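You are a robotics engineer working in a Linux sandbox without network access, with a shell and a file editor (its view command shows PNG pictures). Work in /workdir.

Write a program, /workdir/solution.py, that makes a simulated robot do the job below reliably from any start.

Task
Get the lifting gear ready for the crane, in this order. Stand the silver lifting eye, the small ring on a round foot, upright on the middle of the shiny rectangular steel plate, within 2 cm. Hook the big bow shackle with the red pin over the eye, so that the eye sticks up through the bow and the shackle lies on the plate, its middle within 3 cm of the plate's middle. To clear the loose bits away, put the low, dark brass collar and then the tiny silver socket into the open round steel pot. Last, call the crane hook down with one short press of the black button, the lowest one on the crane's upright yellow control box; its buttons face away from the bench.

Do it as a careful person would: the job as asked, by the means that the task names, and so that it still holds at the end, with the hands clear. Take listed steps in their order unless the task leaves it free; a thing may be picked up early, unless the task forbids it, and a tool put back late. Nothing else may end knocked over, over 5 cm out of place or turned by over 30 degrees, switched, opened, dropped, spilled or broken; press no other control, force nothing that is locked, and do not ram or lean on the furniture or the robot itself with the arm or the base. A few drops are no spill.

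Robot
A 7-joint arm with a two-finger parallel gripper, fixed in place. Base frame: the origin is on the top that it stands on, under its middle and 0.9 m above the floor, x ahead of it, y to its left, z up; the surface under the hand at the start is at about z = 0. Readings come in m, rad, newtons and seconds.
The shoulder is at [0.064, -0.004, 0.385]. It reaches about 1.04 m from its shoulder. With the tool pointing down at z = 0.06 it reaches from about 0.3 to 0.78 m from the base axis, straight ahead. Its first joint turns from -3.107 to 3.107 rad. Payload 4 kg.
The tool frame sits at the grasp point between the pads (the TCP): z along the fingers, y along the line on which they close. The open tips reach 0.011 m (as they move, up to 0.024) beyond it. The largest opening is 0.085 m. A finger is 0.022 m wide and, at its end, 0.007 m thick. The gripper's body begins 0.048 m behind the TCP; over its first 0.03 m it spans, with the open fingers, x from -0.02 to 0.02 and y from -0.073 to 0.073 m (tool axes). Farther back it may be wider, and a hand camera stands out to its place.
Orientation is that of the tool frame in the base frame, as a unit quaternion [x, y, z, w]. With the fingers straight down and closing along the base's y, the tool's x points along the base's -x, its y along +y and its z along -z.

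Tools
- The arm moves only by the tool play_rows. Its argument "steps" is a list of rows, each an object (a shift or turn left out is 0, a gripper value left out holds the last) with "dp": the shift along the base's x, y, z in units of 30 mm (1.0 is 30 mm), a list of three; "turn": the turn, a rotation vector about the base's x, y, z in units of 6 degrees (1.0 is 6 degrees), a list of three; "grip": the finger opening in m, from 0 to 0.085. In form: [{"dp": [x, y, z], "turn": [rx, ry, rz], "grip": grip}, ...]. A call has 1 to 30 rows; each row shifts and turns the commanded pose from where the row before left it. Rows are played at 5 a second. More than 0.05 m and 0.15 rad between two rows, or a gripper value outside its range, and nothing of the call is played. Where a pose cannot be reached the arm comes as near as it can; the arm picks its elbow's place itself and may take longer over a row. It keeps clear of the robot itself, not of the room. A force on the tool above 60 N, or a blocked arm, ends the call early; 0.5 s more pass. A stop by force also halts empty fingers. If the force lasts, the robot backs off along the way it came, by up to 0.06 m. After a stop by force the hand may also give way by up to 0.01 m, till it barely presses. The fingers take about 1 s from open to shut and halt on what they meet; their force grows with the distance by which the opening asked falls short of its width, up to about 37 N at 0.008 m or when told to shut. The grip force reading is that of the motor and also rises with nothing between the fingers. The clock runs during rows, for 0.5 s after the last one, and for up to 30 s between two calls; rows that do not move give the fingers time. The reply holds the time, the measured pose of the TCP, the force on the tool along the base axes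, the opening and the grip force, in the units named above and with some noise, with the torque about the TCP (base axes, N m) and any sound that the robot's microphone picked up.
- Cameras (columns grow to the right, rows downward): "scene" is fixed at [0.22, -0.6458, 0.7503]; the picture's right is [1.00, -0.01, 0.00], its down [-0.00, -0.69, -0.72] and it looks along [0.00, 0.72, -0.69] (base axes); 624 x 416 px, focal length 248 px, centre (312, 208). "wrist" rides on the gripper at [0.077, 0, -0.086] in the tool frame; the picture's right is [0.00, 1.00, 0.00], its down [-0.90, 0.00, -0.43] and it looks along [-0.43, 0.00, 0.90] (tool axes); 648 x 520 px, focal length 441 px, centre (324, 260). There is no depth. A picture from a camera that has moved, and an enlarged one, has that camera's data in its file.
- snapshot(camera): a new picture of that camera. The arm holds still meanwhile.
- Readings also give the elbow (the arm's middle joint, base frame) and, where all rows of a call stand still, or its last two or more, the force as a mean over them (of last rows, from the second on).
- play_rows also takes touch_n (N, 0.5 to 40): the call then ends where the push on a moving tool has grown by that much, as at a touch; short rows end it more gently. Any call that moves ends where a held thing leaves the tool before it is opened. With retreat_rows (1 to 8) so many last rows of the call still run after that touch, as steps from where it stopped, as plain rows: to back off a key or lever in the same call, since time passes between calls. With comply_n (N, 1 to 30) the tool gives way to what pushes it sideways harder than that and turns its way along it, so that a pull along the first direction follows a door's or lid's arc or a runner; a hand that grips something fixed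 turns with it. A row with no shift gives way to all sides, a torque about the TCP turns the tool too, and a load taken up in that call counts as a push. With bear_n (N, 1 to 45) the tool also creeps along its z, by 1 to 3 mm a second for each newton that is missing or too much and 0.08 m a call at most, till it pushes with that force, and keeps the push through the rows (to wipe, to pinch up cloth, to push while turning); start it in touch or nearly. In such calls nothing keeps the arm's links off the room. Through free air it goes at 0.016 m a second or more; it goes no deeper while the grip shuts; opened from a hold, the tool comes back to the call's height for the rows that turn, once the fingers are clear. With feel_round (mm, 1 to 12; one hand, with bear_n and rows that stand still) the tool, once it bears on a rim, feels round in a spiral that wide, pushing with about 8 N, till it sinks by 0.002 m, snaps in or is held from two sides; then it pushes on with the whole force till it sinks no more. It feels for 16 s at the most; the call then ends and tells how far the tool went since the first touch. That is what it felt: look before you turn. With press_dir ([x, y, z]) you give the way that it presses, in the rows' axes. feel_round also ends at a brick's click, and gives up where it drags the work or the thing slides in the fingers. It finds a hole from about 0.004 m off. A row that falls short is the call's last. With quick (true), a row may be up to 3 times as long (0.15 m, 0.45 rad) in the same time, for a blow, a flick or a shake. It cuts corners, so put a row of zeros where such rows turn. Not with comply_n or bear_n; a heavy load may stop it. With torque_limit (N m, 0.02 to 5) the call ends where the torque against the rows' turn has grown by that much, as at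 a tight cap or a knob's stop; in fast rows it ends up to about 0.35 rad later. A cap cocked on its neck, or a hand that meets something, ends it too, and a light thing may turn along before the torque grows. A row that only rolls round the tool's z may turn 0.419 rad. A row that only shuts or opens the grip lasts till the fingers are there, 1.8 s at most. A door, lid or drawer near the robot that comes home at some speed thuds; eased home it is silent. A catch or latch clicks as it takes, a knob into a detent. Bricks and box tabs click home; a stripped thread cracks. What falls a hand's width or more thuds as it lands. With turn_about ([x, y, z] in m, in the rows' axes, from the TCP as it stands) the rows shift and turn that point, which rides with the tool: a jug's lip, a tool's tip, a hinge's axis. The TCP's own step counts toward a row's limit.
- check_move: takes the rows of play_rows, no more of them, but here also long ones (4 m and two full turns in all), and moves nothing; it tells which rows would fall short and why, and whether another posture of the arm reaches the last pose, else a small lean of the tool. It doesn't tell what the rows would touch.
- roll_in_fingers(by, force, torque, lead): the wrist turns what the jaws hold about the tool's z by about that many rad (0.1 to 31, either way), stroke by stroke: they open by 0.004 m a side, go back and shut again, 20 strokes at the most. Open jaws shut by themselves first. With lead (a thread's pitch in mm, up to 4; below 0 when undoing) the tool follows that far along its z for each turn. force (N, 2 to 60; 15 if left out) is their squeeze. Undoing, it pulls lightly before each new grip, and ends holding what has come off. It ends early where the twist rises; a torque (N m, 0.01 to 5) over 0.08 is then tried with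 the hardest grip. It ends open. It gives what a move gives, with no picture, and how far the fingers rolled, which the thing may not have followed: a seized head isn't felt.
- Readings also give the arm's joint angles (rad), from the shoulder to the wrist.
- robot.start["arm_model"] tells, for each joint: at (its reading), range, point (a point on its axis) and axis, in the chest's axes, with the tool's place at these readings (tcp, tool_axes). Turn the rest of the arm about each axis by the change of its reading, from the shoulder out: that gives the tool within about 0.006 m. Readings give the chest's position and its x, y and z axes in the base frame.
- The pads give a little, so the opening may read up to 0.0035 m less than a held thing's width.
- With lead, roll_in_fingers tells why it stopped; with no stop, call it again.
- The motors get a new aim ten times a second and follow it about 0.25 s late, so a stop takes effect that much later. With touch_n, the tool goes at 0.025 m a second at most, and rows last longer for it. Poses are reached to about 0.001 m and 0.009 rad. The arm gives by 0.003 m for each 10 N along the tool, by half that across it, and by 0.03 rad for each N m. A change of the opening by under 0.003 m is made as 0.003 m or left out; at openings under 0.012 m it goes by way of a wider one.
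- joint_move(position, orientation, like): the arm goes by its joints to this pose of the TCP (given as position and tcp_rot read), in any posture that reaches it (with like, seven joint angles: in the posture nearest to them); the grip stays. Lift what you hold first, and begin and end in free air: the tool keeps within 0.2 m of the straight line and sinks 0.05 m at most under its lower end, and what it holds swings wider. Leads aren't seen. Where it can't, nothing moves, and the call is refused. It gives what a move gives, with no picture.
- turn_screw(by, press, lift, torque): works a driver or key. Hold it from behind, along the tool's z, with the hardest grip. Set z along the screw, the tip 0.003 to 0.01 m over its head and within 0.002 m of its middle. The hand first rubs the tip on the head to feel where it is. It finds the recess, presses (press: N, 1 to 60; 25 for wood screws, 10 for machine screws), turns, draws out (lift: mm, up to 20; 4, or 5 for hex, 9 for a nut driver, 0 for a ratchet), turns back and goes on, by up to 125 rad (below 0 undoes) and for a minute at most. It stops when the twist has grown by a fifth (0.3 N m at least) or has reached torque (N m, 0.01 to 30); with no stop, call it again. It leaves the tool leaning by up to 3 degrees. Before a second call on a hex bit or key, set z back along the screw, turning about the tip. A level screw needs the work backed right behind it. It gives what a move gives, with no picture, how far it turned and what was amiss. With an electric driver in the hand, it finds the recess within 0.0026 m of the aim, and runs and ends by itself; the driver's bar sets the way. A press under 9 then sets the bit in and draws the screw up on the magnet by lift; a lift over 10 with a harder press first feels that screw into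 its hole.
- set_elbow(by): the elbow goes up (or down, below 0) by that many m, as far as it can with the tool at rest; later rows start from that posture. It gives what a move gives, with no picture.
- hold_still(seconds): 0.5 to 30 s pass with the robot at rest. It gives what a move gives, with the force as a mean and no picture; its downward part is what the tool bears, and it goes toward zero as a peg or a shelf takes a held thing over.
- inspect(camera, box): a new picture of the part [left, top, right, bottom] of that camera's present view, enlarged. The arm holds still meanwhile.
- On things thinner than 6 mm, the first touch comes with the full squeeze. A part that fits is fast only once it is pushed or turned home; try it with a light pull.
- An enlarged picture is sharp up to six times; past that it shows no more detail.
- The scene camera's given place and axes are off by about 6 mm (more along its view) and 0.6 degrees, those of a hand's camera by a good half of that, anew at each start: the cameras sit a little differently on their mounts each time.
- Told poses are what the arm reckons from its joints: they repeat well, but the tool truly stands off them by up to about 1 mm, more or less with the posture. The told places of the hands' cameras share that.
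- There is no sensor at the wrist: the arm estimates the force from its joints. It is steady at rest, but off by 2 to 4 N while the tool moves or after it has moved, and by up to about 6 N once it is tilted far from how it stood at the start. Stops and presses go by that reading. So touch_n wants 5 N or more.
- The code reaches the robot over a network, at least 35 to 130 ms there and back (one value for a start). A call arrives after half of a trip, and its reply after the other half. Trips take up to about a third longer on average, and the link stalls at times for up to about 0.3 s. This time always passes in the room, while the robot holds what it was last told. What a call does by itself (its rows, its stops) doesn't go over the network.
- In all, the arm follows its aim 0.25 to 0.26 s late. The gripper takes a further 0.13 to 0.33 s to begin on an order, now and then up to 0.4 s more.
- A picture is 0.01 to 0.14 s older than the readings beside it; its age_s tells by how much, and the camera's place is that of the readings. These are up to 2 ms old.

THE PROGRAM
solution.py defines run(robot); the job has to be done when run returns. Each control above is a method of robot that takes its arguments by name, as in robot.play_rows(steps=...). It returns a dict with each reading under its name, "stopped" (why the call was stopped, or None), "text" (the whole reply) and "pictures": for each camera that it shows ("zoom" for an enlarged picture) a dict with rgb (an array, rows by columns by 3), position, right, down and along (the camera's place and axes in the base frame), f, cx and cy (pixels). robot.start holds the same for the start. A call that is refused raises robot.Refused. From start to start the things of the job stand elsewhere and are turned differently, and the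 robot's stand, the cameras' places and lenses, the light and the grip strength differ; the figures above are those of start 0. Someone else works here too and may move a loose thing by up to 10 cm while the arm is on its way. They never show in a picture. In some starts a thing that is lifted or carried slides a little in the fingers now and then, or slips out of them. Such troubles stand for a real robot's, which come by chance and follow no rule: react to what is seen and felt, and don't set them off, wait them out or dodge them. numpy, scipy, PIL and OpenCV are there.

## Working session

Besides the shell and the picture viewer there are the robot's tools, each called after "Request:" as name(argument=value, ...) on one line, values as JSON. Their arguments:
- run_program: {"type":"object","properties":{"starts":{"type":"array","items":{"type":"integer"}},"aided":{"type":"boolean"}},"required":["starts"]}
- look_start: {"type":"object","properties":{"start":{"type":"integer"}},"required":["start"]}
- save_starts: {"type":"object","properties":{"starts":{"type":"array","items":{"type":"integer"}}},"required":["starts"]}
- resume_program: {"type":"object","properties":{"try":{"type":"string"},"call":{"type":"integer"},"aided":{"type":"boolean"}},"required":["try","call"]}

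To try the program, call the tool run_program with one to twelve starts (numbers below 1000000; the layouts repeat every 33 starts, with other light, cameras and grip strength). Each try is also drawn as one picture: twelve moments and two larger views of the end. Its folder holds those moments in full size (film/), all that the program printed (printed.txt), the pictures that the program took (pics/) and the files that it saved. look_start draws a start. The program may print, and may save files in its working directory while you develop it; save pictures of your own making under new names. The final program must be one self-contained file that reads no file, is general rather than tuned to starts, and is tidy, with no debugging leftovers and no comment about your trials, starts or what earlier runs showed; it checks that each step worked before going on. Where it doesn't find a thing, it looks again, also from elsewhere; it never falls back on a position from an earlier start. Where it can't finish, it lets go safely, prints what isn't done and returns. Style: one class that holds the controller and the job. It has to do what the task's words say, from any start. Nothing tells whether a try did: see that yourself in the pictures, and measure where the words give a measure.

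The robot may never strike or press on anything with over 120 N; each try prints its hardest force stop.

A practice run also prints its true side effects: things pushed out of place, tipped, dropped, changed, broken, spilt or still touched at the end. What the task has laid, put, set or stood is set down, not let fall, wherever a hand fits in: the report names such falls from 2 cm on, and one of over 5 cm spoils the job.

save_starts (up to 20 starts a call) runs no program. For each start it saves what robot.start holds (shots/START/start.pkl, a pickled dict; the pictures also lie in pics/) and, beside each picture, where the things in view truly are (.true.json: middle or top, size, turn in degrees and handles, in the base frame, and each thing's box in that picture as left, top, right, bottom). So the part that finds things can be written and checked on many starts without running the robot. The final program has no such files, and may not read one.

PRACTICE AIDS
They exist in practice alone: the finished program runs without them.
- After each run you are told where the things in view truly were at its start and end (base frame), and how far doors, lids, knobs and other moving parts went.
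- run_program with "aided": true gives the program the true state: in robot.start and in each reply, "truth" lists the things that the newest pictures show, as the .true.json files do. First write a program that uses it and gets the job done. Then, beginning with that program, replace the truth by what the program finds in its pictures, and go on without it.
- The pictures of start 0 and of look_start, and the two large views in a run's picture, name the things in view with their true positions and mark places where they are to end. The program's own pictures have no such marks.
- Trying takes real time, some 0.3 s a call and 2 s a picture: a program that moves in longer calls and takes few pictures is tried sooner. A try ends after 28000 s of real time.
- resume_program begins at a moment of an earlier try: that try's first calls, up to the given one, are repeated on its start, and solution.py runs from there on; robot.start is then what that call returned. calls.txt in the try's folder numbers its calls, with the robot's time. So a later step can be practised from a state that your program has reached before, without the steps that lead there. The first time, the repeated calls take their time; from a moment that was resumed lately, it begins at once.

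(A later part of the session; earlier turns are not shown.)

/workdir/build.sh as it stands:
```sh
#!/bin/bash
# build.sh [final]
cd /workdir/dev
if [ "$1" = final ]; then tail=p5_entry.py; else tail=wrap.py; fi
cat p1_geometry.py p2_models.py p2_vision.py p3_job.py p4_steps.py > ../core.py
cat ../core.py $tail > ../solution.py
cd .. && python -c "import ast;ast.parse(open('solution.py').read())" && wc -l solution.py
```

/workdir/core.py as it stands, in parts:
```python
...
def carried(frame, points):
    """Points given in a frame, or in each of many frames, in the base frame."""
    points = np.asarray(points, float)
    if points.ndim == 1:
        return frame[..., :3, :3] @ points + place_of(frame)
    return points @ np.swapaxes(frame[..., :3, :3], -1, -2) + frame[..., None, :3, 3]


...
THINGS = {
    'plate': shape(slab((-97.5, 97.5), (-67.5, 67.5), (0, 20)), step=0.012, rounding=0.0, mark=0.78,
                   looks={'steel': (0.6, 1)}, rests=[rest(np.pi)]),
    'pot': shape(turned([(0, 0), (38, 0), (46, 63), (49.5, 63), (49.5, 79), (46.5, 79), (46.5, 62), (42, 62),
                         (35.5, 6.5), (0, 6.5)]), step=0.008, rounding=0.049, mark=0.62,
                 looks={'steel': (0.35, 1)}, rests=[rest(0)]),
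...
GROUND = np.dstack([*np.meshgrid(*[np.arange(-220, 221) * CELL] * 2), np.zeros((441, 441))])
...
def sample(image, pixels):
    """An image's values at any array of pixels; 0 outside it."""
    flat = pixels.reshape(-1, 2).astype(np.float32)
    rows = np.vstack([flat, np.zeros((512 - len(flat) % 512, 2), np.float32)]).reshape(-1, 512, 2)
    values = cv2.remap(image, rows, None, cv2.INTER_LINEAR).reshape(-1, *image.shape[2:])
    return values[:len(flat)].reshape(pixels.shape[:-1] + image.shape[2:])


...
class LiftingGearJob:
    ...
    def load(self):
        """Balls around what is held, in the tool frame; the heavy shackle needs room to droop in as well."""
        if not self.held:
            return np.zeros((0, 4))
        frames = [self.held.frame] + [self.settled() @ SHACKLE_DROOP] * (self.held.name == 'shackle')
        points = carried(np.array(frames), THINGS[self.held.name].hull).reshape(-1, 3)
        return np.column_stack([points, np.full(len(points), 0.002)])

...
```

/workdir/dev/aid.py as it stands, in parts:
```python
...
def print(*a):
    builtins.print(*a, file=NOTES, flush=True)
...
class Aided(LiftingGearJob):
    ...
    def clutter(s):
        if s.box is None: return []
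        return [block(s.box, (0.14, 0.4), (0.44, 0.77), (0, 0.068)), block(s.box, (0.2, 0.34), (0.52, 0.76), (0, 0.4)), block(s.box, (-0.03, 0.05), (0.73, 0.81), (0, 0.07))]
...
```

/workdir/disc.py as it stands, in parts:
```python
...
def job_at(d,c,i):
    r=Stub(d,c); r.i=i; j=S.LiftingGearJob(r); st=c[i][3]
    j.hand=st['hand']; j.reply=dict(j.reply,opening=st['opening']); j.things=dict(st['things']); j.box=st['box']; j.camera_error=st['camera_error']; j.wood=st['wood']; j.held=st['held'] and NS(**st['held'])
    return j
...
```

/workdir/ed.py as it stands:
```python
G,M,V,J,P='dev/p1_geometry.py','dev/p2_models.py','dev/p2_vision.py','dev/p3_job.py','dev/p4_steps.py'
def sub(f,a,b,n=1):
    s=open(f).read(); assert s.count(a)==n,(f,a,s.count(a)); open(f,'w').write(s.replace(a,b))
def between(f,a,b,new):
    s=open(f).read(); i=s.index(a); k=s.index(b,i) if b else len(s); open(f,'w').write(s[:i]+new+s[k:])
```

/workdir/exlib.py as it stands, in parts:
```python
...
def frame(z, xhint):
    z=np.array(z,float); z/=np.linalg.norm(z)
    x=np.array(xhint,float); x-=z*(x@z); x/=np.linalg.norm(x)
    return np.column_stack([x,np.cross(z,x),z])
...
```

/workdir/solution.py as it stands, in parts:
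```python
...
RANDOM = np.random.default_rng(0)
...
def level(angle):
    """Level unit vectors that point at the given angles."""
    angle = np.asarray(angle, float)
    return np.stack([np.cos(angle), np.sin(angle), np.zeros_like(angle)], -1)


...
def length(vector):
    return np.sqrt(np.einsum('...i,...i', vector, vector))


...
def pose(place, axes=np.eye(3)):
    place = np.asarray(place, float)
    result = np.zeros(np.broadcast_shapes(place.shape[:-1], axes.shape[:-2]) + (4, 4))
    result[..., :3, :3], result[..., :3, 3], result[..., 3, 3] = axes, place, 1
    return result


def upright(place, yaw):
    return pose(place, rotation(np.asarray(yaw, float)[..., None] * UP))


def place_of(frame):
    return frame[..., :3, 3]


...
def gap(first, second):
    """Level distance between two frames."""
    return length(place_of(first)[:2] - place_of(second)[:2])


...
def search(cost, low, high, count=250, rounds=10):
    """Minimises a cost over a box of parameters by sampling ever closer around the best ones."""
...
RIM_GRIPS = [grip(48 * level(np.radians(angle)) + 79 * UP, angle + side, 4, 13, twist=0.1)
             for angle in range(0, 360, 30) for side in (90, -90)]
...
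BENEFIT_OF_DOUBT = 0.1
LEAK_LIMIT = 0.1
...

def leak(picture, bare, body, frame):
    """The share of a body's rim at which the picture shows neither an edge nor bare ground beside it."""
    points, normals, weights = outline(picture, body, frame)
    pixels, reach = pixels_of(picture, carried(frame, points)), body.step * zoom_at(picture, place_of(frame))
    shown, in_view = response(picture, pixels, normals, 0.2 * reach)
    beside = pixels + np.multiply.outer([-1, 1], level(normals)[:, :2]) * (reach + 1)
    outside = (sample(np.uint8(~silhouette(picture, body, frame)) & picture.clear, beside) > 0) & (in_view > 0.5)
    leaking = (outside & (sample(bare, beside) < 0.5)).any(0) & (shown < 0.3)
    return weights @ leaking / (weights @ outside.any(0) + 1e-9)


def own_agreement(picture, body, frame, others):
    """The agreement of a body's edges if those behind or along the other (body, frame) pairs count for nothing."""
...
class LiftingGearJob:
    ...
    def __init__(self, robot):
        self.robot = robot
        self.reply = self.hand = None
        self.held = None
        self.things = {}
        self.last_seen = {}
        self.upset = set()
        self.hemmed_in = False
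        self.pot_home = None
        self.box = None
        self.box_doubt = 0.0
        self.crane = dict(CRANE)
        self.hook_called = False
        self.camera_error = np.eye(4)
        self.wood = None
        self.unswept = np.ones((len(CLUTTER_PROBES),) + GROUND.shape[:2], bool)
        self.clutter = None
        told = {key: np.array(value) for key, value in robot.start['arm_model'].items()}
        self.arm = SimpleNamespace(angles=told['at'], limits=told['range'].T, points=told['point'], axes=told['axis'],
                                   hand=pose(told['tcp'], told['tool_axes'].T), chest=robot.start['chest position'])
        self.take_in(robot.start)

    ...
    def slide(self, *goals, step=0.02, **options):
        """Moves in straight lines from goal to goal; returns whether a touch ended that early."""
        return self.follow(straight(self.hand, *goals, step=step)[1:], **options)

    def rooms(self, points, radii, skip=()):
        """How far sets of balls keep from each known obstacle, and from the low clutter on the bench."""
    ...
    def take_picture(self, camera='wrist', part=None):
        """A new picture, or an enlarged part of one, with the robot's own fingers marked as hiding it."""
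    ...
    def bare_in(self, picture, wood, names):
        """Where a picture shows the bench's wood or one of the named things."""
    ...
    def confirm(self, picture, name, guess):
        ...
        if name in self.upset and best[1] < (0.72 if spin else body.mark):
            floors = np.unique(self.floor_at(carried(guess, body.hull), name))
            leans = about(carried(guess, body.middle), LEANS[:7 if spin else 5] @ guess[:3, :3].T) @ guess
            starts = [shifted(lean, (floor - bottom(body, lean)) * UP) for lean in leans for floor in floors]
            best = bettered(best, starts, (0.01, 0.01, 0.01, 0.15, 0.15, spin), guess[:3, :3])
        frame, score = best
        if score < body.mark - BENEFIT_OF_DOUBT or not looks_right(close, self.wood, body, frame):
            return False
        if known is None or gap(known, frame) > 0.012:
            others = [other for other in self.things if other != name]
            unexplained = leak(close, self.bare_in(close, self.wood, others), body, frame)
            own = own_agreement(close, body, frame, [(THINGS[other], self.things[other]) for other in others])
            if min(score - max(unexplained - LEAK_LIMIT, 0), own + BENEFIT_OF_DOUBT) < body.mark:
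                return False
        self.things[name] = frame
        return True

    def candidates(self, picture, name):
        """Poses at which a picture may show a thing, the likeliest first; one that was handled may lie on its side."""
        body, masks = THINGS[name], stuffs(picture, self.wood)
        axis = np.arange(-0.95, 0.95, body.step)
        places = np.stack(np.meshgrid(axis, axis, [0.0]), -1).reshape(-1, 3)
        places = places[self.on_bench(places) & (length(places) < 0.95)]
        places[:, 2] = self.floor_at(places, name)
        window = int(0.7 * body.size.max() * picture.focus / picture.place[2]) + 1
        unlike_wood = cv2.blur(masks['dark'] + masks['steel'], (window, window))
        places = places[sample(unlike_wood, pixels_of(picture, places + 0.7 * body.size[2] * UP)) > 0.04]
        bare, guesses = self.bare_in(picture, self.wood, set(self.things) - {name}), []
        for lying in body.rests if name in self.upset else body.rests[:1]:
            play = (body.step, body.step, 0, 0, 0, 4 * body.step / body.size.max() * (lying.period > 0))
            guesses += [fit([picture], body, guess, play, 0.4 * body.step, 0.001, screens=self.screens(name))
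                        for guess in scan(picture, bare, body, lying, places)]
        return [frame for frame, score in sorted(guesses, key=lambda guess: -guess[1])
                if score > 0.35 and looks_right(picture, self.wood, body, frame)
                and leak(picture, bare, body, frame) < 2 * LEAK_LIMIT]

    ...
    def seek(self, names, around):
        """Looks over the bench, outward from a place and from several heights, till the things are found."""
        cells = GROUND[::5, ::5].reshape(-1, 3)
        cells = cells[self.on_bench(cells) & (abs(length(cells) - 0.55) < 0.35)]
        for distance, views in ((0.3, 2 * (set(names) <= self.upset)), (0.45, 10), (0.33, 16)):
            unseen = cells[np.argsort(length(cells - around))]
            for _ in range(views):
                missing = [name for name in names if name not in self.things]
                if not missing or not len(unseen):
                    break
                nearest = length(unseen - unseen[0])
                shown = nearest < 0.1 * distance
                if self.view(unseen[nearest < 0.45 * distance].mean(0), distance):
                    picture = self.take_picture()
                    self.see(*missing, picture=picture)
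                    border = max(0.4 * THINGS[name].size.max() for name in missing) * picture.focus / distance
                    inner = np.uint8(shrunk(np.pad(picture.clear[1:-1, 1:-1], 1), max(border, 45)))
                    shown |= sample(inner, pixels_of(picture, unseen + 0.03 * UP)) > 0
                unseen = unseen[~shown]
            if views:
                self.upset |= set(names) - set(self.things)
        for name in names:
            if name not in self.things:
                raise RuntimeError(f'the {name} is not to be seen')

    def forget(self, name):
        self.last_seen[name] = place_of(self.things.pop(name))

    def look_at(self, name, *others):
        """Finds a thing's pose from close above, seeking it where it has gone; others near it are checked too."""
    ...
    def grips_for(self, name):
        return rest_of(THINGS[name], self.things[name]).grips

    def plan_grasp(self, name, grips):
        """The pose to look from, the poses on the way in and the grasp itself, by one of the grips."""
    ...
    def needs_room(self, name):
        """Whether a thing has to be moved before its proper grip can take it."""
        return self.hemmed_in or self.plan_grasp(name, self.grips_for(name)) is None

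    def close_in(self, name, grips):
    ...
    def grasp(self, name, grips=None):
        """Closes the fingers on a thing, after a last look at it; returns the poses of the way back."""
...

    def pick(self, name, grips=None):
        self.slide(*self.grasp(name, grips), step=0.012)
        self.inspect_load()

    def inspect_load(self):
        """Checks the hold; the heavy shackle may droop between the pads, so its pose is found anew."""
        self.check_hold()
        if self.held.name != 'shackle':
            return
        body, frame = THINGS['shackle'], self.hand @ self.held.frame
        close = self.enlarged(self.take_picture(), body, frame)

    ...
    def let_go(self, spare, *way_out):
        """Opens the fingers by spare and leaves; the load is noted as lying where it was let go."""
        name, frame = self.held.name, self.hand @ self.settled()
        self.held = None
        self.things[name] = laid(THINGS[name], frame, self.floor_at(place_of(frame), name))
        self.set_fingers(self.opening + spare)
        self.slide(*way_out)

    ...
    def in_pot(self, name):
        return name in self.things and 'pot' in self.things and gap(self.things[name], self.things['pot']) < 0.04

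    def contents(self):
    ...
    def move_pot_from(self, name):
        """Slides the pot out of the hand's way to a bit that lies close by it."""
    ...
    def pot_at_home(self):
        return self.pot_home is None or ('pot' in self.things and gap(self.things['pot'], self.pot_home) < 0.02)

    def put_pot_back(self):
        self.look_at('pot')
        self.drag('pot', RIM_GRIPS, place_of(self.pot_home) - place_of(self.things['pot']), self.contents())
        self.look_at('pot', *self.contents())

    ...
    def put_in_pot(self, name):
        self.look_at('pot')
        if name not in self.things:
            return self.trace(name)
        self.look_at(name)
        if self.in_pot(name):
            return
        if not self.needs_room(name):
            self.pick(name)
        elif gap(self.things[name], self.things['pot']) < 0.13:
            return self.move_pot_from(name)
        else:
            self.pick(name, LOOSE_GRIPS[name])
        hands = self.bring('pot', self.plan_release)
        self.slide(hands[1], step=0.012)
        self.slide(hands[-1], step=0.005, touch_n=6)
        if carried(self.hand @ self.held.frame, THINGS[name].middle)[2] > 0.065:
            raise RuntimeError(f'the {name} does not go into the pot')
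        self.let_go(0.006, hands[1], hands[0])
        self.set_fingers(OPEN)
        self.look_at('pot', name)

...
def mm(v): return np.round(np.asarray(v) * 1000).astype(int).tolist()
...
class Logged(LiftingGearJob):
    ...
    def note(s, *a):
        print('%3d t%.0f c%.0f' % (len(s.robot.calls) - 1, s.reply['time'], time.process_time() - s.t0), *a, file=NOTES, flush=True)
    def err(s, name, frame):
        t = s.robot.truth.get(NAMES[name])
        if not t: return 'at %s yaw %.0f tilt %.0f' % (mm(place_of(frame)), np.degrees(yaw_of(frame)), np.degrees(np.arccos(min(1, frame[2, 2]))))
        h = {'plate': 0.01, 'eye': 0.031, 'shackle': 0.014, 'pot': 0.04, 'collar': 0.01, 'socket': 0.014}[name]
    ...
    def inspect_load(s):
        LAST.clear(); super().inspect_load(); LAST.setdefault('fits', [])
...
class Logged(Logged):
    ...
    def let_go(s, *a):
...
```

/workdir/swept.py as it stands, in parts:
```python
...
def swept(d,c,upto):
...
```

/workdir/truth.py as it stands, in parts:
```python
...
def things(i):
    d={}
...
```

View /workdir/view/m.png

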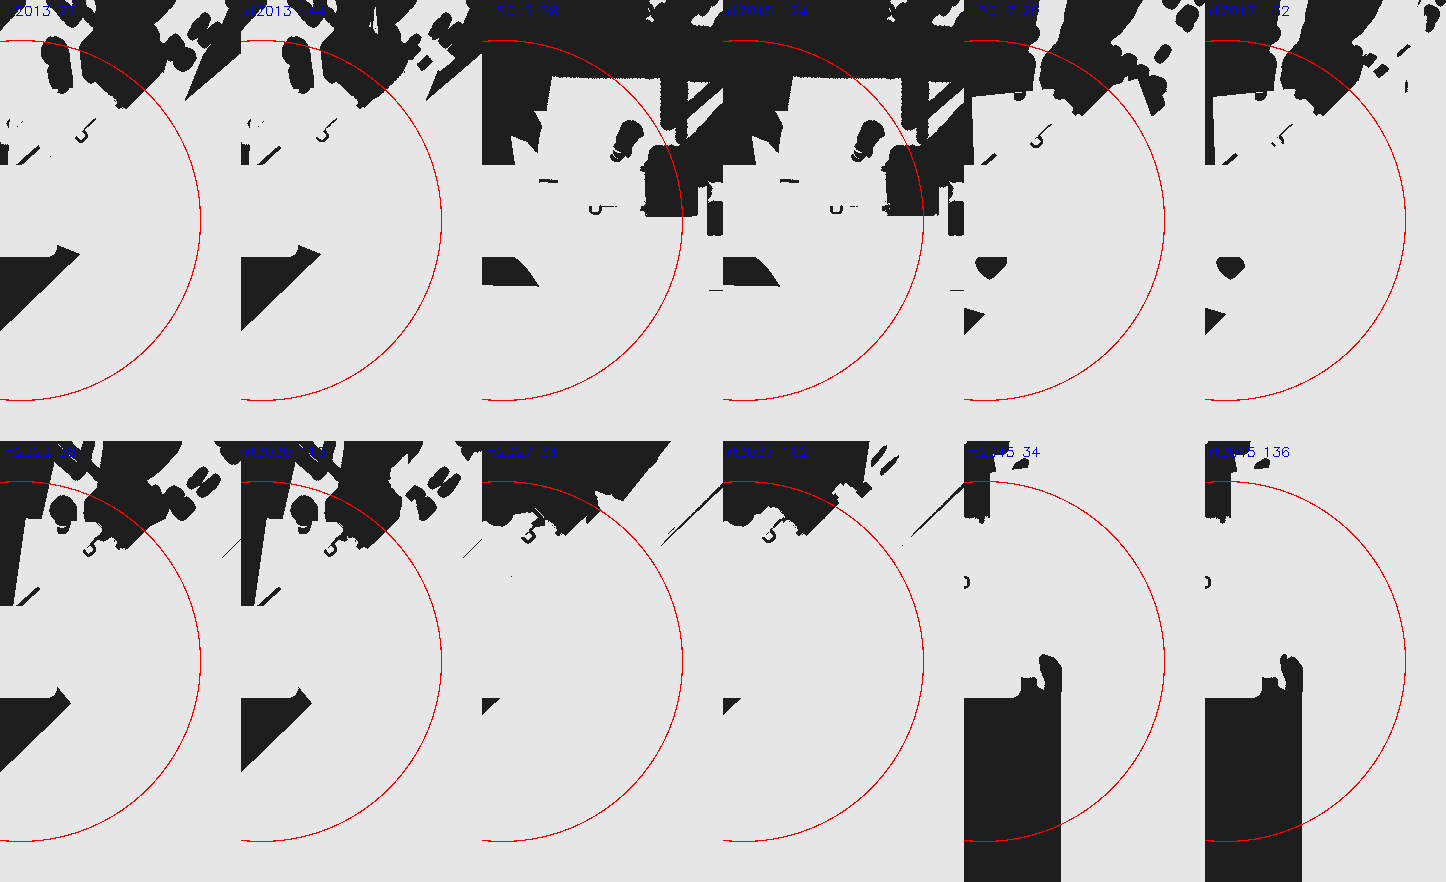

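```bash
cd /workdir && export OMP_NUM_THREADS=1 OPENBLAS_NUM_THREADS=1 && python - <<'E'
import numpy as np, core as S, rl, swept, glob
d,c=rl.load('026_start2021'); B=c[218][3]['box']
br=S.carried(np.linalg.inv(B),np.array([[0.701,0.060,0.009],[0.701,0.180,0.009]])); print(br)
print(c[222][3]['things']['socket'][:3,3], S.carried(c[222][3]['things']['socket'],S.THINGS['socket'].middle))
un,cl=swept.swept(d,c,216); print('026',S.sample(cl,(S.carried(B,br)[:,:2]-S.GROUND[0,0,:2])/S.CELL)[:,0].round(3))
for d in sorted(glob.glob('runs/02[23]_*')):
    d,c=rl.load(d); un,cl=swept.swept(d,c,len(c)-12); B=c[60][3]['box']
    print(d[5:],S.sample(cl,(S.carried(B,br)[:,:2]-S.GROUND[0,0,:2])/S.CELL)[:,0].round(3),end=' | ',flush=True)
E
```

```text
[[0.14154009 0.50317911 0.009     ]
 [0.14116274 0.62317852 0.009     ]]
[0.70148273 0.0456472  0.009     ] [0.70120469 0.05964443 0.009     ]
026 [-0.006  0.018]
022_start1986 [-0.004 -0.009] | 022_start1992 [-0.01   0.014] | 022_start1995 [-0.01   0.009] | 022_start1996 [-0.013  0.008] | 022_start1997 [-0.012  0.011] | 022_start1998 [-0.012  0.008] | 022_start2000 [-0.003  0.004] | 022_start2001 [-0.011  0.004] | 022_start2002 [-0.013  0.01 ] | 022_start2003 [-0.011  0.008] | 022_start2004 [-0.009  0.007] | 022_start2006 [-0.013  0.009] | 023_start2013 [-0.013  0.001] | 023_start2014 [-0.014  0.008] | 023_start2015 [-0.006  0.   ] | 023_start2016 [-0.005  0.024] | 023_start2017 [-0.01  -0.016] | 023_start2018 [-0.007  0.007] | 023_start2020 [-0.012 -0.006] | 023_start2021 [-0.012  0.02 ] | 023_start2022 [-0.001  0.006] | 023_start2027 [-0.011 -0.006] | 023_start2032 [-0.008  0.021] | 023_start2045 [-0.007  0.018] | 
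```

```bash
cd /workdir && python - <<'E'
from ed import *
sub(V,'''def leak(picture, bare, body, frame):
    """The share of a body's rim at which the picture shows neither an edge nor bare ground beside it."""''',
'''def leak(picture, bare, body, frame, edge=0.3):
    """The share of a body's rim at which the picture shows neither so clear an edge nor bare ground beside it."""''')
sub(V,"& (shown < 0.3)","& (shown < edge)")
sub(J,'''        if known is None or gap(known, frame) > 0.012:
            others = [other for other in self.things if other != name]
            unexplained = leak(close, self.bare_in(close, self.wood, others), body, frame)
            own = own_agreement(close, body, frame, [(THINGS[other], self.things[other]) for other in others])
            if min(score - max(unexplained - LEAK_LIMIT, 0), own + BENEFIT_OF_DOUBT) < body.mark:
                return False
        self.things[name] = frame
        return True
''','''        if (known is None or gap(known, frame) > 0.012) and not self.stands_out(close, name, frame, score):
            return False
        self.things[name] = frame
        return True

    def stands_out(self, picture, name, frame, score):
        """Whether a find at a new place is a thing of its own, not a part of another or of the clutter."""
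        body, others = THINGS[name], [other for other in self.things if other != name]
        bare, middle = self.bare_in(picture, self.wood, others), carried(frame, body.middle)
        if any(length(middle - fixture) < 0.02 for fixture in self.fixtures):
            return False
        toppled_in_clutter = frame[2, 2] < 0.7 and self.rooms(middle[None] * [1, 1, 0], 0)[1] < 0.005
        if toppled_in_clutter and leak(picture, bare, body, frame, np.inf) > LEAK_LIMIT:
            return False
        own = own_agreement(picture, body, frame, [(THINGS[other], self.things[other]) for other in others])
        return min(score - max(leak(picture, bare, body, frame) - LEAK_LIMIT, 0), own + BENEFIT_OF_DOUBT) >= body.mark
''')
sub(J,"        self.upset = set()\n","        self.upset = set()\n        self.fixtures = []\n")
sub(J,"axis = np.arange(-0.95, 0.95, body.step)","axis = np.arange(-1, 1, body.step)")
sub(J,"(length(places) < 0.95)]","(length(places) < 1)]")
sub(J,"(abs(length(cells) - 0.55) < 0.35)","(length(cells) > 0.2) & (length(cells) < 0.97)")
sub(P,'''    def pick(self, name, grips=None):
        self.slide(*self.grasp(name, grips), step=0.012)
        self.inspect_load()
''','''    def pick(self, name, grips=None):
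        """Takes a thing and lifts it, gently at first: what does not come along is no loose thing."""
        near, over = self.grasp(name, grips)
        if self.slide(near, step=0.005, touch_n=25):
            self.fixtures.append(carried(self.hand @ self.held.frame, THINGS[name].middle))
            self.let_go(0.02, near, over)
            self.forget(name)
            raise RuntimeError(f'what was taken for the {name} is fixed')
        self.slide(over, step=0.012)
        self.inspect_load()
''')
sub(P,'''        return self.hemmed_in or self.plan_grasp(name, self.grips_for(name)) is None
''','''        hemmed_in, self.hemmed_in = self.hemmed_in, False
        return hemmed_in or self.plan_grasp(name, self.grips_for(name)) is None
''')
sub(P,'''        return name in self.things and 'pot' in self.things and gap(self.things[name], self.things['pot']) < 0.04
''','''        if name not in self.things or 'pot' not in self.things:
            return False
        return gap(self.things[name] @ pose(THINGS[name].middle), self.things['pot']) < 0.042
''')
sub(P,"        elif gap(self.things[name], self.things['pot']) < 0.13:","        elif gap(self.things[name], self.things['pot']) < 0.13 and self.plan_grasp('pot', RIM_GRIPS):")
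E
./build.sh; awk 'length>120' solution.py | head -3 | cut -c1-80
export OMP_NUM_THREADS=1 OPENBLAS_NUM_THREADS=1
cat > strict.py <<'E'
"""For each new find of a toppled thing in the logs: the clutter rule's figures."""
import sys,glob,re,numpy as np,core as S,rl,disc,swept
for d in sum([sorted(glob.glob('runs/'+a+'*')) for a in sys.argv[1:]],[]):
    try: L=[l for l in open(d+'/notes.txt') if re.search(r'confirm (socket|collar|eye) True.*leak.*tilt ([5-9]\d|1\d\d)',l)]
    except OSError: continue
    if not L: continue
    d,c=rl.load(d)
    for l in L[:3]:
        i=int(l.split()[0]); n=l.split()[4]
        try:
            f=c[i+1][3]['things'][n]; j=disc.job_at(d,c,i); j.unswept,j.clutter=swept.swept(d,c,max(k for k in range(i+1) if c[k][0]=='snapshot'))
            p=j.take_picture(); b=S.THINGS[n]; bare=j.bare_in(p,j.wood,[o for o in j.things if o!=n])
            print(d[5:],i,n,'room %.3f strict %.2f'%(j.rooms(S.carried(f,b.middle)[None]*[1,1,0],0)[1],S.leak(p,bare,b,f,np.inf)),j.stands_out(p,n,f,0.7),l[l.index('err'):].strip(),flush=True)
        except Exception as e: print(d,i,'?',repr(e))
E
(timeout 560 python strict.py 026 025 024 023 022 > o1.txt 2>&1 & timeout 560 python strict.py 021 020 019 018 017 > o2.txt 2>&1; wait; cat o1.txt o2.txt)
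```

```text
1722 solution.py
NAMES = {'plate': 'jig plate', 'eye': 'lifting eye', 'shackle': 'big bow shackle
        c = dict(r); c['pictures'] = {n: {a: b for a, b in p.items() if a != 'rg
        state = j and dict(hand=j.hand, opening=j.opening, things=dict(j.things)
026_start2021 156 socket room 0.331 strict 0.00 True err [2, -2, 1] yaw 0 tilt 90/90
026_start2021 218 socket room -0.007 strict 0.31 False err [-216, 291, -19] yaw 0 tilt 120/84
026_start2021 248 socket room 0.021 strict 0.33 True err [-216, 288, -25] yaw 0 tilt 90/84
026_start8 172 socket room 0.381 strict 0.00 True err [-2, 1, 1] yaw 0 tilt 90/90
025_start2021 62 socket room -0.002 strict 0.15 False err [1, -1, 1] yaw 0 tilt 90/90
024_start2021 74 eye room -0.007 strict 0.14 False err [0, -1, 0] yaw -44 tilt 90/90
024_start2021 84 socket room -0.000 strict 0.00 True err [1, 0, 1] yaw 0 tilt 90/90
024_start2021 190 collar room 0.177 strict 0.36 True err [3, -1, 2] yaw 0 tilt 90/90
023_start2014 197 socket room 0.196 strict 0.00 True err [-2, -1, 2] yaw 0 tilt 90/90
023_start2045 161 socket room 0.210 strict 0.00 True err [-1, 1, 2] yaw 0 tilt 90/90
022_start1995 183 socket room 0.329 strict 0.00 True err [1, 0, 1] yaw 0 tilt 90/90
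022_start1996 146 socket room 0.091 strict 0.00 True err [-2, 0, 1] yaw 0 tilt 90/91
022_start1997 159 socket room 0.130 strict 0.00 True err [0, 1, 2] yaw 0 tilt 90/90
022_start2002 159 socket room 0.224 strict 0.00 True err [2, 0, 1] yaw 0 tilt 90/90
022_start2003 159 socket room 0.277 strict 0.00 True err [-2, -1, 0] yaw 0 tilt 90/90
021_start100 149 socket room 0.348 strict 0.00 False err [520, 194, 897] yaw 0 tilt 98/180
021_start100 180 socket room 0.140 strict 0.00 False err [332, 347, 895] yaw 0 tilt 90/180
021_start100 186 socket room 0.196 strict 0.00 False err [391, 348, 915] yaw 0 tilt 88/180
020_start100 55 eye room 0.029 strict 0.37 True err [2, 4, -7] yaw -1 tilt 93/96
020_start114 150 socket room 0.334 strict 0.00 True err [0, -2, -3] yaw 0 tilt 86/90
020_start121 134 collar room 0.112 strict 0.00 True err [1, 1, 2] yaw 0 tilt 90/90
020_start121 165 collar room 0.217 strict 0.00 True err [6, 0, 2] yaw 0 tilt 90/90
020_start124 145 socket room 0.182 strict 0.00 True err [0, 0, -2] yaw 0 tilt 91/90
020_start125 145 socket room 0.314 strict 0.00 False err [0, 2, 14] yaw 0 tilt 89/89
020_start131 176 socket room 0.200 strict 0.00 True err [0, 0, 1] yaw 0 tilt 90/90
018_start0 169 socket room 0.091 strict 0.00 True err [0, 0, 1] yaw 0 tilt 90/90
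018_start30 143 socket room 0.171 strict 0.00 True err [-3, 0, -6] yaw 0 tilt 93/90
018_start4 52 eye room 0.303 strict 0.16 True err [0, 2, 1] yaw -1 tilt 104/104
018_start4 209 socket room 0.188 strict 0.00 True err [0, 1, 2] yaw 0 tilt 90/90
017_start14 312 eye room 0.319 strict 0.22 True err [4, -2, -12] yaw 4 tilt 125/127
017_start4 527 socket room 0.189 strict 0.00 True err [0, 2, 2] yaw 0 tilt 90/90
017_start5 140 socket room 0.173 strict 0.00 True err [0, 0, 1] yaw 0 tilt 90/90
```

```bash
cd /workdir && python - <<'E'
from ed import *
sub(J,"leak(picture, bare, body, frame, np.inf) > LEAK_LIMIT:","leak(picture, bare, body, frame, np.inf) > 2 * LEAK_LIMIT:")
import rl, numpy as np
d,c=rl.load('026_start2021'); f=np.linalg.inv(c[235][3]['box'])@c[235][3]['things']['socket']
open('dev/test_pot.py','w').write('''

FALSE = np.array(%s)
class Logged(Logged):
    planted = (); fooled = False; fooling = False
    def steps(s):
        return super().steps()[2:5]
    def confirm(s, picture, name, guess):
        if s.fooling and name == 'socket':
            super().confirm(picture, name, guess); return True
        return super().confirm(picture, name, guess)
    def put_in_pot(s, name):
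        if not s.fooled and length(place_of(s.box @ FALSE)) < 0.75:
            s.fooled = s.fooling = True; s.things['socket'] = s.box @ FALSE; s.upset.add('socket')
            try: s.look_at('socket'); s.pick('socket')
            finally: s.fooling = False
        if name not in s.planted and name in s.things:
            s.planted += (name,)
            if not s.pot_at_home(): s.put_pot_back()
            s.look_at('pot'); true = s.things[name]
            s.things[name] = upright(place_of(s.things['pot']) + level(RANDOM.uniform(-3, 3)) * 0.06, 0)
            drag = s.drag
            def after(*a):
                s.things[name] = true; s.drag = drag; return drag(*a)
            s.drag = after
            return s.move_pot_from(name)
        return super().put_in_pot(name)
    def drag(s, *a):
        s.note('  DRAG change', np.round(a[2], 3).tolist(), 'from', mm(place_of(s.things[a[0]])))
        r = super().drag(*a); s.note('  DRAGGED', mm(place_of(s.things[a[0]])), s.err(a[0], s.things[a[0]])); return r
''' % np.round(f,5).tolist())
E
./build.sh && cat dev/test_pot.py >> solution.py && python -c "import solution"
```

```text
1722 solution.py
```

Request:
run_program(starts=[2021,13,41,3], aided=true)

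```text
start 2021: the program ran to its end; ended at 431 s after 317 calls; force stops 0; side effects: none; picture: runs/027_start2021/film.png
truly, at the start (base frame, m): lifting eye middle [0.486, -0.027, 0.031], turned -46.0 degrees; jig plate middle [0.326, -0.274, 0.01], turned -173.0 degrees; big bow shackle middle [0.315, 0.025, 0.014], turned -90.0 degrees; brass collar middle [0.517, 0.07, 0.01], turned -26.0 degrees; oil pot middle [0.891, -0.219, 0.04], turned 81.0 degrees; socket middle [0.473, -0.266, 0.014], turned -164.0 degrees; crane hoist down button middle [0.558, -0.444, 0.16], slid to -0.0 (shut 0.0, open 0.005); micrometer middle [0.466, 0.144, 0.008], turned -3.0 degrees; dot marker stylus middle [0.83, 0.12, 0.174], slid to 0.0 (shut 0.0, open 0.058); dot marker mark button middle [0.745, 0.055, 0.059], slid to -0.0 (shut 0.0, open 0.005); paste tin middle [0.57, 0.33, 0.035], turned -3.0 degrees; dot marker power switch middle [0.905, 0.07, 0.065], turned to 0.0 degrees (shut 0.0, open 90.0)
truly, at the end (base frame, m): lifting eye middle [0.486, -0.027, 0.031], turned -46.0 degrees; jig plate middle [0.326, -0.274, 0.01], turned -173.0 degrees; big bow shackle middle [0.315, 0.025, 0.014], turned -90.0 degrees; brass collar middle [0.9, -0.228, 0.016], turned -101.0 degrees; oil pot middle [0.888, -0.222, 0.04], turned 78.0 degrees; socket middle [0.885, -0.199, 0.014], turned -95.0 degrees; crane hoist down button middle [0.558, -0.444, 0.16], slid to -0.0 (shut 0.0, open 0.005); dot marker mark button middle [0.745, 0.055, 0.059], slid to -0.0 (shut 0.0, open 0.005); dot marker power switch middle [0.905, 0.07, 0.065], turned to 0.0 degrees (shut 0.0, open 90.0); dot marker stylus middle [0.83, 0.12, 0.174], slid to 0.0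 (shut 0.0, open 0.058); data plate middle [1.08, -0.02, 0.003], turned -3.0 degrees; crane hoist up button middle [0.558, -0.444, 0.23], slid to -0.0 (shut 0.0, open 0.005); crane emergency stop middle [0.558, -0.47, 0.31], slid to 0.0 (shut 0.0, open 0.012); data plate middle [1.08, 0.06, 0.003], turned 4.0 degrees
truly, parts that move: crane hoist down button slides from 0 (shut) to 5 (open) mm: -0 at the start, -0 to -0 on the way, -0 at the end; dot marker stylus slides from 0 (shut) to 58 (open) mm: 0 at the start, 0 to 0 on the way, 0 at the end; dot marker mark button slides from 0 (shut) to 5 (open) mm: -0 at the start, -0 to -0 on the way, -0 at the end; dot marker power switch turns from 0 (shut) to 90 (open) degrees: 0 at the start, 0 to 0 on the way, 0 at the end; crane emergency stop slides from 0 (shut) to 12 (open) mm: 0 at the start, 0 to 0 on the way, 0 at the end; crane hoist up button slides from 0 (shut) to 5 (open) mm: -0 at the start, -0 to -0 on the way, -0 at the end; demagnetiser power switch turns from 0 (shut) to 90 (open) degrees: 90 at the start, 90 to 90 on the way, 90 at the end

start 13: the program ran to its end; ended at 254 s after 178 calls; force stops 0; side effects: none; picture: runs/027_start13/film.png
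truly, at the start (base frame, m): lifting eye middle [0.366, -0.176, 0.031], turned 52.0 degrees; jig plate middle [0.231, -0.27, 0.01], turned 52.0 degrees; big bow shackle middle [0.362, -0.021, 0.014], turned -135.0 degrees; brass collar middle [0.424, -0.198, 0.01], turned 39.0 degrees; oil pot middle [0.696, -0.578, 0.04], turned -56.0 degrees; socket middle [0.542, -0.522, 0.014], turned -44.0 degrees; crane hoist down button middle [0.187, -0.531, 0.16], slid to -0.0 (shut 0.0, open 0.005)
truly, at the end (base frame, m): lifting eye middle [0.366, -0.176, 0.031], turned 52.0 degrees; jig plate middle [0.231, -0.27, 0.01], turned 52.0 degrees; big bow shackle middle [0.362, -0.021, 0.014], turned -135.0 degrees; brass collar middle [0.708, -0.59, 0.016], turned 175.0 degrees; oil pot middle [0.697, -0.577, 0.04], turned -54.0 degrees; socket middle [0.7, -0.599, 0.04], turned -52.0 degrees; dot marker power switch middle [0.795, -0.414, 0.065], turned to 0.0 degrees (shut 0.0, open 90.0); dot marker mark button middle [0.672, -0.311, 0.059], slid to -0.0 (shut 0.0, open 0.005); data plate middle [0.856, -0.601, 0.003], turned -48.0 degrees; data plate middle [0.912, -0.544, 0.003], turned -41.0 degrees; micrometer middle [0.643, -0.157, 0.008], turned -48.0 degrees
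truly, parts that move: crane hoist down button slides from 0 (shut) to 5 (open) mm: -0 at the start, -0 to -0 on the way, -0 at the end; crane emergency stop slides from 0 (shut) to 12 (open) mm: 0 at the start, 0 to 0 on the way, 0 at the end; dot marker mark button slides from 0 (shut) to 5 (open) mm: -0 at the start, -0 to -0 on the way, -0 at the end; crane hoist up button slides from 0 (shut) to 5 (open) mm: -0 at the start, -0 to -0 on the way, -0 at the end; dot marker power switch turns from 0 (shut) to 90 (open) degrees: 0 at the start, 0 to 0 on the way, 0 at the end; demagnetiser run button slides from 0 (shut) to 5 (open) mm: -0 at the start, -0 to -0 on the way, -0 at the end

start 41: the program ran to its end; ended at 398 s after 271 calls; force stops 0; side effects: none; picture: runs/027_start41/film.png
truly, at the start (base frame, m): lifting eye middle [0.486, -0.027, 0.031], turned -46.0 degrees; jig plate middle [0.326, -0.274, 0.01], turned -173.0 degrees; big bow shackle middle [0.315, 0.025, 0.014], turned -90.0 degrees; brass collar middle [0.517, 0.07, 0.01], turned -26.0 degrees; oil pot middle [0.891, -0.219, 0.04], turned 81.0 degrees; socket middle [0.473, -0.266, 0.014], turned -164.0 degrees; crane hoist down button middle [0.558, -0.444, 0.16], slid to -0.0 (shut 0.0, open 0.005); crane emergency stop middle [0.558, -0.47, 0.31], slid to 0.0 (shut 0.0, open 0.012); crane hoist up button middle [0.558, -0.444, 0.23], slid to -0.0 (shut 0.0, open 0.005)
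truly, at the end (base frame, m): lifting eye middle [0.486, -0.027, 0.031], turned -46.0 degrees; jig plate middle [0.326, -0.274, 0.01], turned -173.0 degrees; big bow shackle middle [0.315, 0.025, 0.014], turned -90.0 degrees; brass collar middle [0.894, -0.216, 0.016], turned 118.0 degrees; oil pot middle [0.89, -0.215, 0.04], turned 79.0 degrees; socket middle [0.909, -0.195, 0.025], turned 169.0 degrees; crane hoist down button middle [0.558, -0.444, 0.16], slid to -0.0 (shut 0.0, open 0.005); dot marker mark button middle [0.745, 0.055, 0.059], slid to -0.0 (shut 0.0, open 0.005); dot marker power switch middle [0.905, 0.07, 0.065], turned to 0.0 degrees (shut 0.0, open 90.0); dot marker stylus middle [0.83, 0.12, 0.174], slid to 0.0 (shut 0.0, open 0.058); data plate middle [1.08, -0.02, 0.003], turned -3.0 degrees; crane hoist up button middle [0.558, -0.444, 0.23], slid to -0.0 (shut 0.0, open 0.005); crane emergency stop middle [0.558, -0.47, 0.31], slid to 0.0 (shut 0.0, open 0.012); data plate middle [1.08, 0.06, 0.003], turned 4.0 degrees
truly, parts that move: crane hoist down button slides from 0 (shut) to 5 (open) mm: -0 at the start, -0 to -0 on the way, -0 at the end; crane emergency stop slides from 0 (shut) to 12 (open) mm: 0 at the start, 0 to 0 on the way, 0 at the end; crane hoist up button slides from 0 (shut) to 5 (open) mm: -0 at the start, -0 to -0 on the way, -0 at the end; dot marker mark button slides from 0 (shut) to 5 (open) mm: -0 at the start, -0 to -0 on the way, -0 at the end; dot marker stylus slides from 0 (shut) to 58 (open) mm: 0 at the start, 0 to 0 on the way, 0 at the end; dot marker power switch turns from 0 (shut) to 90 (open) degrees: 0 at the start, 0 to 0 on the way, 0 at the end; demagnetiser power switch turns from 0 (shut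) to 90 (open) degrees: 90 at the start, 90 to 90 on the way, 90 at the end

start 3: the program ran to its end; ended at 321 s after 216 calls; force stops 0; side effects: none; picture: runs/027_start3/film.png
truly, at the start (base frame, m): lifting eye middle [0.56, -0.05, 0.031], turned -109.0 degrees; jig plate middle [0.309, -0.257, 0.01], turned 1.0 degrees; big bow shackle middle [0.402, -0.077, 0.014], turned -90.0 degrees; brass collar middle [0.659, 0.042, 0.01], turned 79.0 degrees; oil pot middle [0.859, -0.08, 0.04], turned -146.0 degrees; socket middle [0.66, -0.34, 0.014], turned -62.0 degrees; crane hoist down button middle [0.558, -0.494, 0.16], slid to -0.0 (shut 0.0, open 0.005); crane emergency stop middle [0.558, -0.52, 0.31], slid to 0.0 (shut 0.0, open 0.012); crane hoist up button middle [0.558, -0.494, 0.23], slid to -0.0 (shut 0.0, open 0.005)
truly, at the end (base frame, m): lifting eye middle [0.56, -0.05, 0.031], turned -109.0 degrees; jig plate middle [0.309, -0.257, 0.01], turned 1.0 degrees; big bow shackle middle [0.402, -0.077, 0.014], turned -90.0 degrees; brass collar middle [0.869, -0.099, 0.016], turned 65.0 degrees; oil pot middle [0.86, -0.086, 0.04], turned -157.0 degrees; socket middle [0.846, -0.077, 0.014], turned 97.0 degrees; crane hoist down button middle [0.558, -0.494, 0.16], slid to -0.0 (shut 0.0, open 0.005); dot marker stylus middle [0.83, 0.07, 0.174], slid to 0.0 (shut 0.0, open 0.058); dot marker mark button middle [0.745, 0.005, 0.059], slid to -0.0 (shut 0.0, open 0.005); dot marker power switch middle [0.905, 0.02, 0.065], turned to 0.0 degrees (shut 0.0, open 90.0); data plate middle [1.08, -0.07, 0.003], turned -3.0 degrees; data plate middle [1.08, 0.01, 0.003], turned 4.0 degrees; micrometer middle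 [0.498, 0.061, 0.008], turned -3.0 degrees
truly, parts that move: crane hoist down button slides from 0 (shut) to 5 (open) mm: -0 at the start, -0 to -0 on the way, -0 at the end; crane emergency stop slides from 0 (shut) to 12 (open) mm: 0 at the start, 0 to 0 on the way, 0 at the end; crane hoist up button slides from 0 (shut) to 5 (open) mm: -0 at the start, -0 to -0 on the way, -0 at the end; dot marker mark button slides from 0 (shut) to 5 (open) mm: -0 at the start, -0 to -0 on the way, -0 at the end; dot marker stylus slides from 0 (shut) to 58 (open) mm: 0 at the start, 0 to 0 on the way, 0 at the end; dot marker power switch turns from 0 (shut) to 90 (open) degrees: 0 at the start, 0 to 0 on the way, 0 at the end
```

```bash
cd /workdir && for s in 2021 13 41 3; do echo == $s; grep "stopped\|SETBACK\|END\|DRAG\|NO PLAN\|TRAVEL\|heard\|pot True.*leak" runs/027_start$s/notes.txt | cut -c1-140 | head -30; done
```

```text
== 2021
 35 t60 c12   confirm pot True 0.88  leak 0.00 err [3, -2, 0] yaw 0 tilt 0/0
 54 t86 c15 SETBACK the fingers missed the socket
 58 t94 c16   DRAG change [-0.128, -0.079, 0.0] from [893, -220, 0]
 71 t118 c18   DRAGGED [766, -299, 0] err [2, 3, 0] yaw 0 tilt 0/0
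104 t161 c23   DRAG change [0.122, 0.085, 0.0] from [772, -305, 0]
117 t183 c25   DRAGGED [836, -207, 0] err [1, -3, 0] yaw 0 tilt 0/0
124 t187 c27   DRAG change [0.018, 0.143, 0.0] from [837, -205, 0]
137 t211 c29   DRAGGED [855, -62, 0] err [0, -2, 0] yaw 0 tilt 0/0
158 t235 c33 stopped stopped in row 3: the held thing left the tool; th [2.0, 1.2, 0.1]
158 t236 c33 SETBACK the socket slipped out of the fingers
204 t288 c46 stopped stopped in row 4: the force on the tool changed by [-0.6, 0.4, 2.2]
206 t293 c46 SETBACK what was taken for the socket is fixed
265 t367 c72 stopped stopped in row 15: the force on the tool changed b [1.2, 0.4, 1.9]
278 t383 c76   DRAG change [0.036, -0.16, 0.0] from [857, -60, 0]
291 t406 c78   DRAGGED [859, -210, 0] err [-1, 5, 0] yaw 0 tilt 0/0
299 t410 c79   DRAG change [0.031, -0.004, 0.0] from [862, -217, 0]
312 t429 c81   DRAGGED [889, -219, 0] err [1, 3, 0] yaw 0 tilt 0/0
317 t431 c82 END [np.True_, np.True_, np.True_]
== 13
 21 t30 c9   confirm pot True 0.82  leak 0.00 err [2, 1, 0] yaw 0 tilt 0/0
 36 t49 c12 stopped stopped in row 5: the force on the tool changed by [-1.6, 0.3, -1.3]
 42 t58 c12   DRAG change [-0.067, -0.072, 0.0] from [695, -579, 0]
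 55 t80 c14   DRAGGED [627, -651, 0] err [2, 2, 0] yaw 0 tilt 0/0
 94 t138 c22   DRAG change [0.069, 0.077, 0.0] from [626, -656, 0]
107 t160 c24   DRAGGED [695, -581, 0] err [-2, -2, 0] yaw 0 tilt 0/0
114 t164 c25   DRAG change [-0.112, -0.104, 0.0] from [696, -579, 0]
127 t188 c27   DRAGGED [583, -683, 0] err [-3, -2, 0] yaw 0 tilt 0/0
160 t226 c33   DRAG change [0.11, 0.102, 0.0] from [584, -681, 0]
173 t252 c35   DRAGGED [695, -579, 0] err [-2, -2, 0] yaw 0 tilt 0/0
178 t254 c35 END [np.True_, np.True_, np.True_]
== 41
 36 t58 c14   confirm pot True 0.87  leak 0.00 err [-1, 1, 0] yaw 0 tilt 0/0
 51 t80 c16 stopped stopped in row 5: the force on the tool changed by [-0.1, -1.5, 0.4]
 57 t93 c17   DRAG change [-0.025, -0.085, 0.0] from [890, -218, 0]
 70 t114 c19   DRAGGED [866, -303, 0] err [-1, -2, 0] yaw 0 tilt 0/0
 89 t136 c23 stopped stopped in row 8: the held thing left the tool; th [-1.4, -0.4, 0.4]
 89 t139 c23 SETBACK the collar slipped out of the fingers
115 t173 c27 stopped stopped in row 8: the held thing left the tool; th [0.1, 0.0, -2.1]
115 t175 c27 SETBACK the collar slipped out of the fingers
179 t270 c47   DRAG change [0.014, 0.084, 0.0] from [877, -302, 0]
192 t291 c49   DRAGGED [890, -219, 0] err [1, 2, 0] yaw 0 tilt 0/0
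199 t294 c50   DRAG change [0.016, 0.113, 0.0] from [889, -220, 0]
212 t316 c52   DRAGGED [905, -107, 0] err [1, 3, 0] yaw 0 tilt 0/0
248 t371 c61   DRAG change [-0.013, -0.109, 0.0] from [904, -109, 0]
261 t393 c63   DRAGGED [889, -217, 0] err [-1, -2, 0] yaw 0 tilt 0/0
271 t394 c67 END [np.True_, np.True_, np.True_]
== 3
 19 t31 c9   confirm pot True 0.85  leak 0.00 err [0, -2, 0] yaw 0 tilt 0/0
 47 t76 c17 stopped stopped in row 4: the force on the tool changed by [-3.4, 1.1, 1.1]
 49 t81 c17 SETBACK the fingers missed the socket
 53 t86 c18   DRAG change [-0.081, -0.171, 0.0] from [861, -82, 0]
 66 t112 c20   DRAGGED [780, -252, 0] err [3, 2, 0] yaw 0 tilt 0/0
 99 t156 c25   DRAG change [0.083, 0.175, 0.0] from [778, -256, 0]
112 t183 c27   DRAGGED [848, -81, 0] err [2, 2, 0] yaw 0 tilt 0/0
119 t187 c29   DRAG change [-0.039, -0.157, 0.0] from [847, -85, 0]
132 t211 c30   DRAGGED [809, -240, 0] err [2, 4, 0] yaw 0 tilt 0/0
149 t228 c33 stopped stopped in row 5: the force on the tool changed by [-3.1, 0.0, -0.2]
151 t232 c33 SETBACK what was taken for the socket is fixed
196 t289 c45   DRAG change [0.053, 0.164, 0.0] from [808, -246, 0]
209 t315 c47   DRAGGED [861, -82, 0] err [1, 4, 0] yaw 0 tilt 0/0
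216 t317 c51 END [np.True_, np.True_, np.True_]
```

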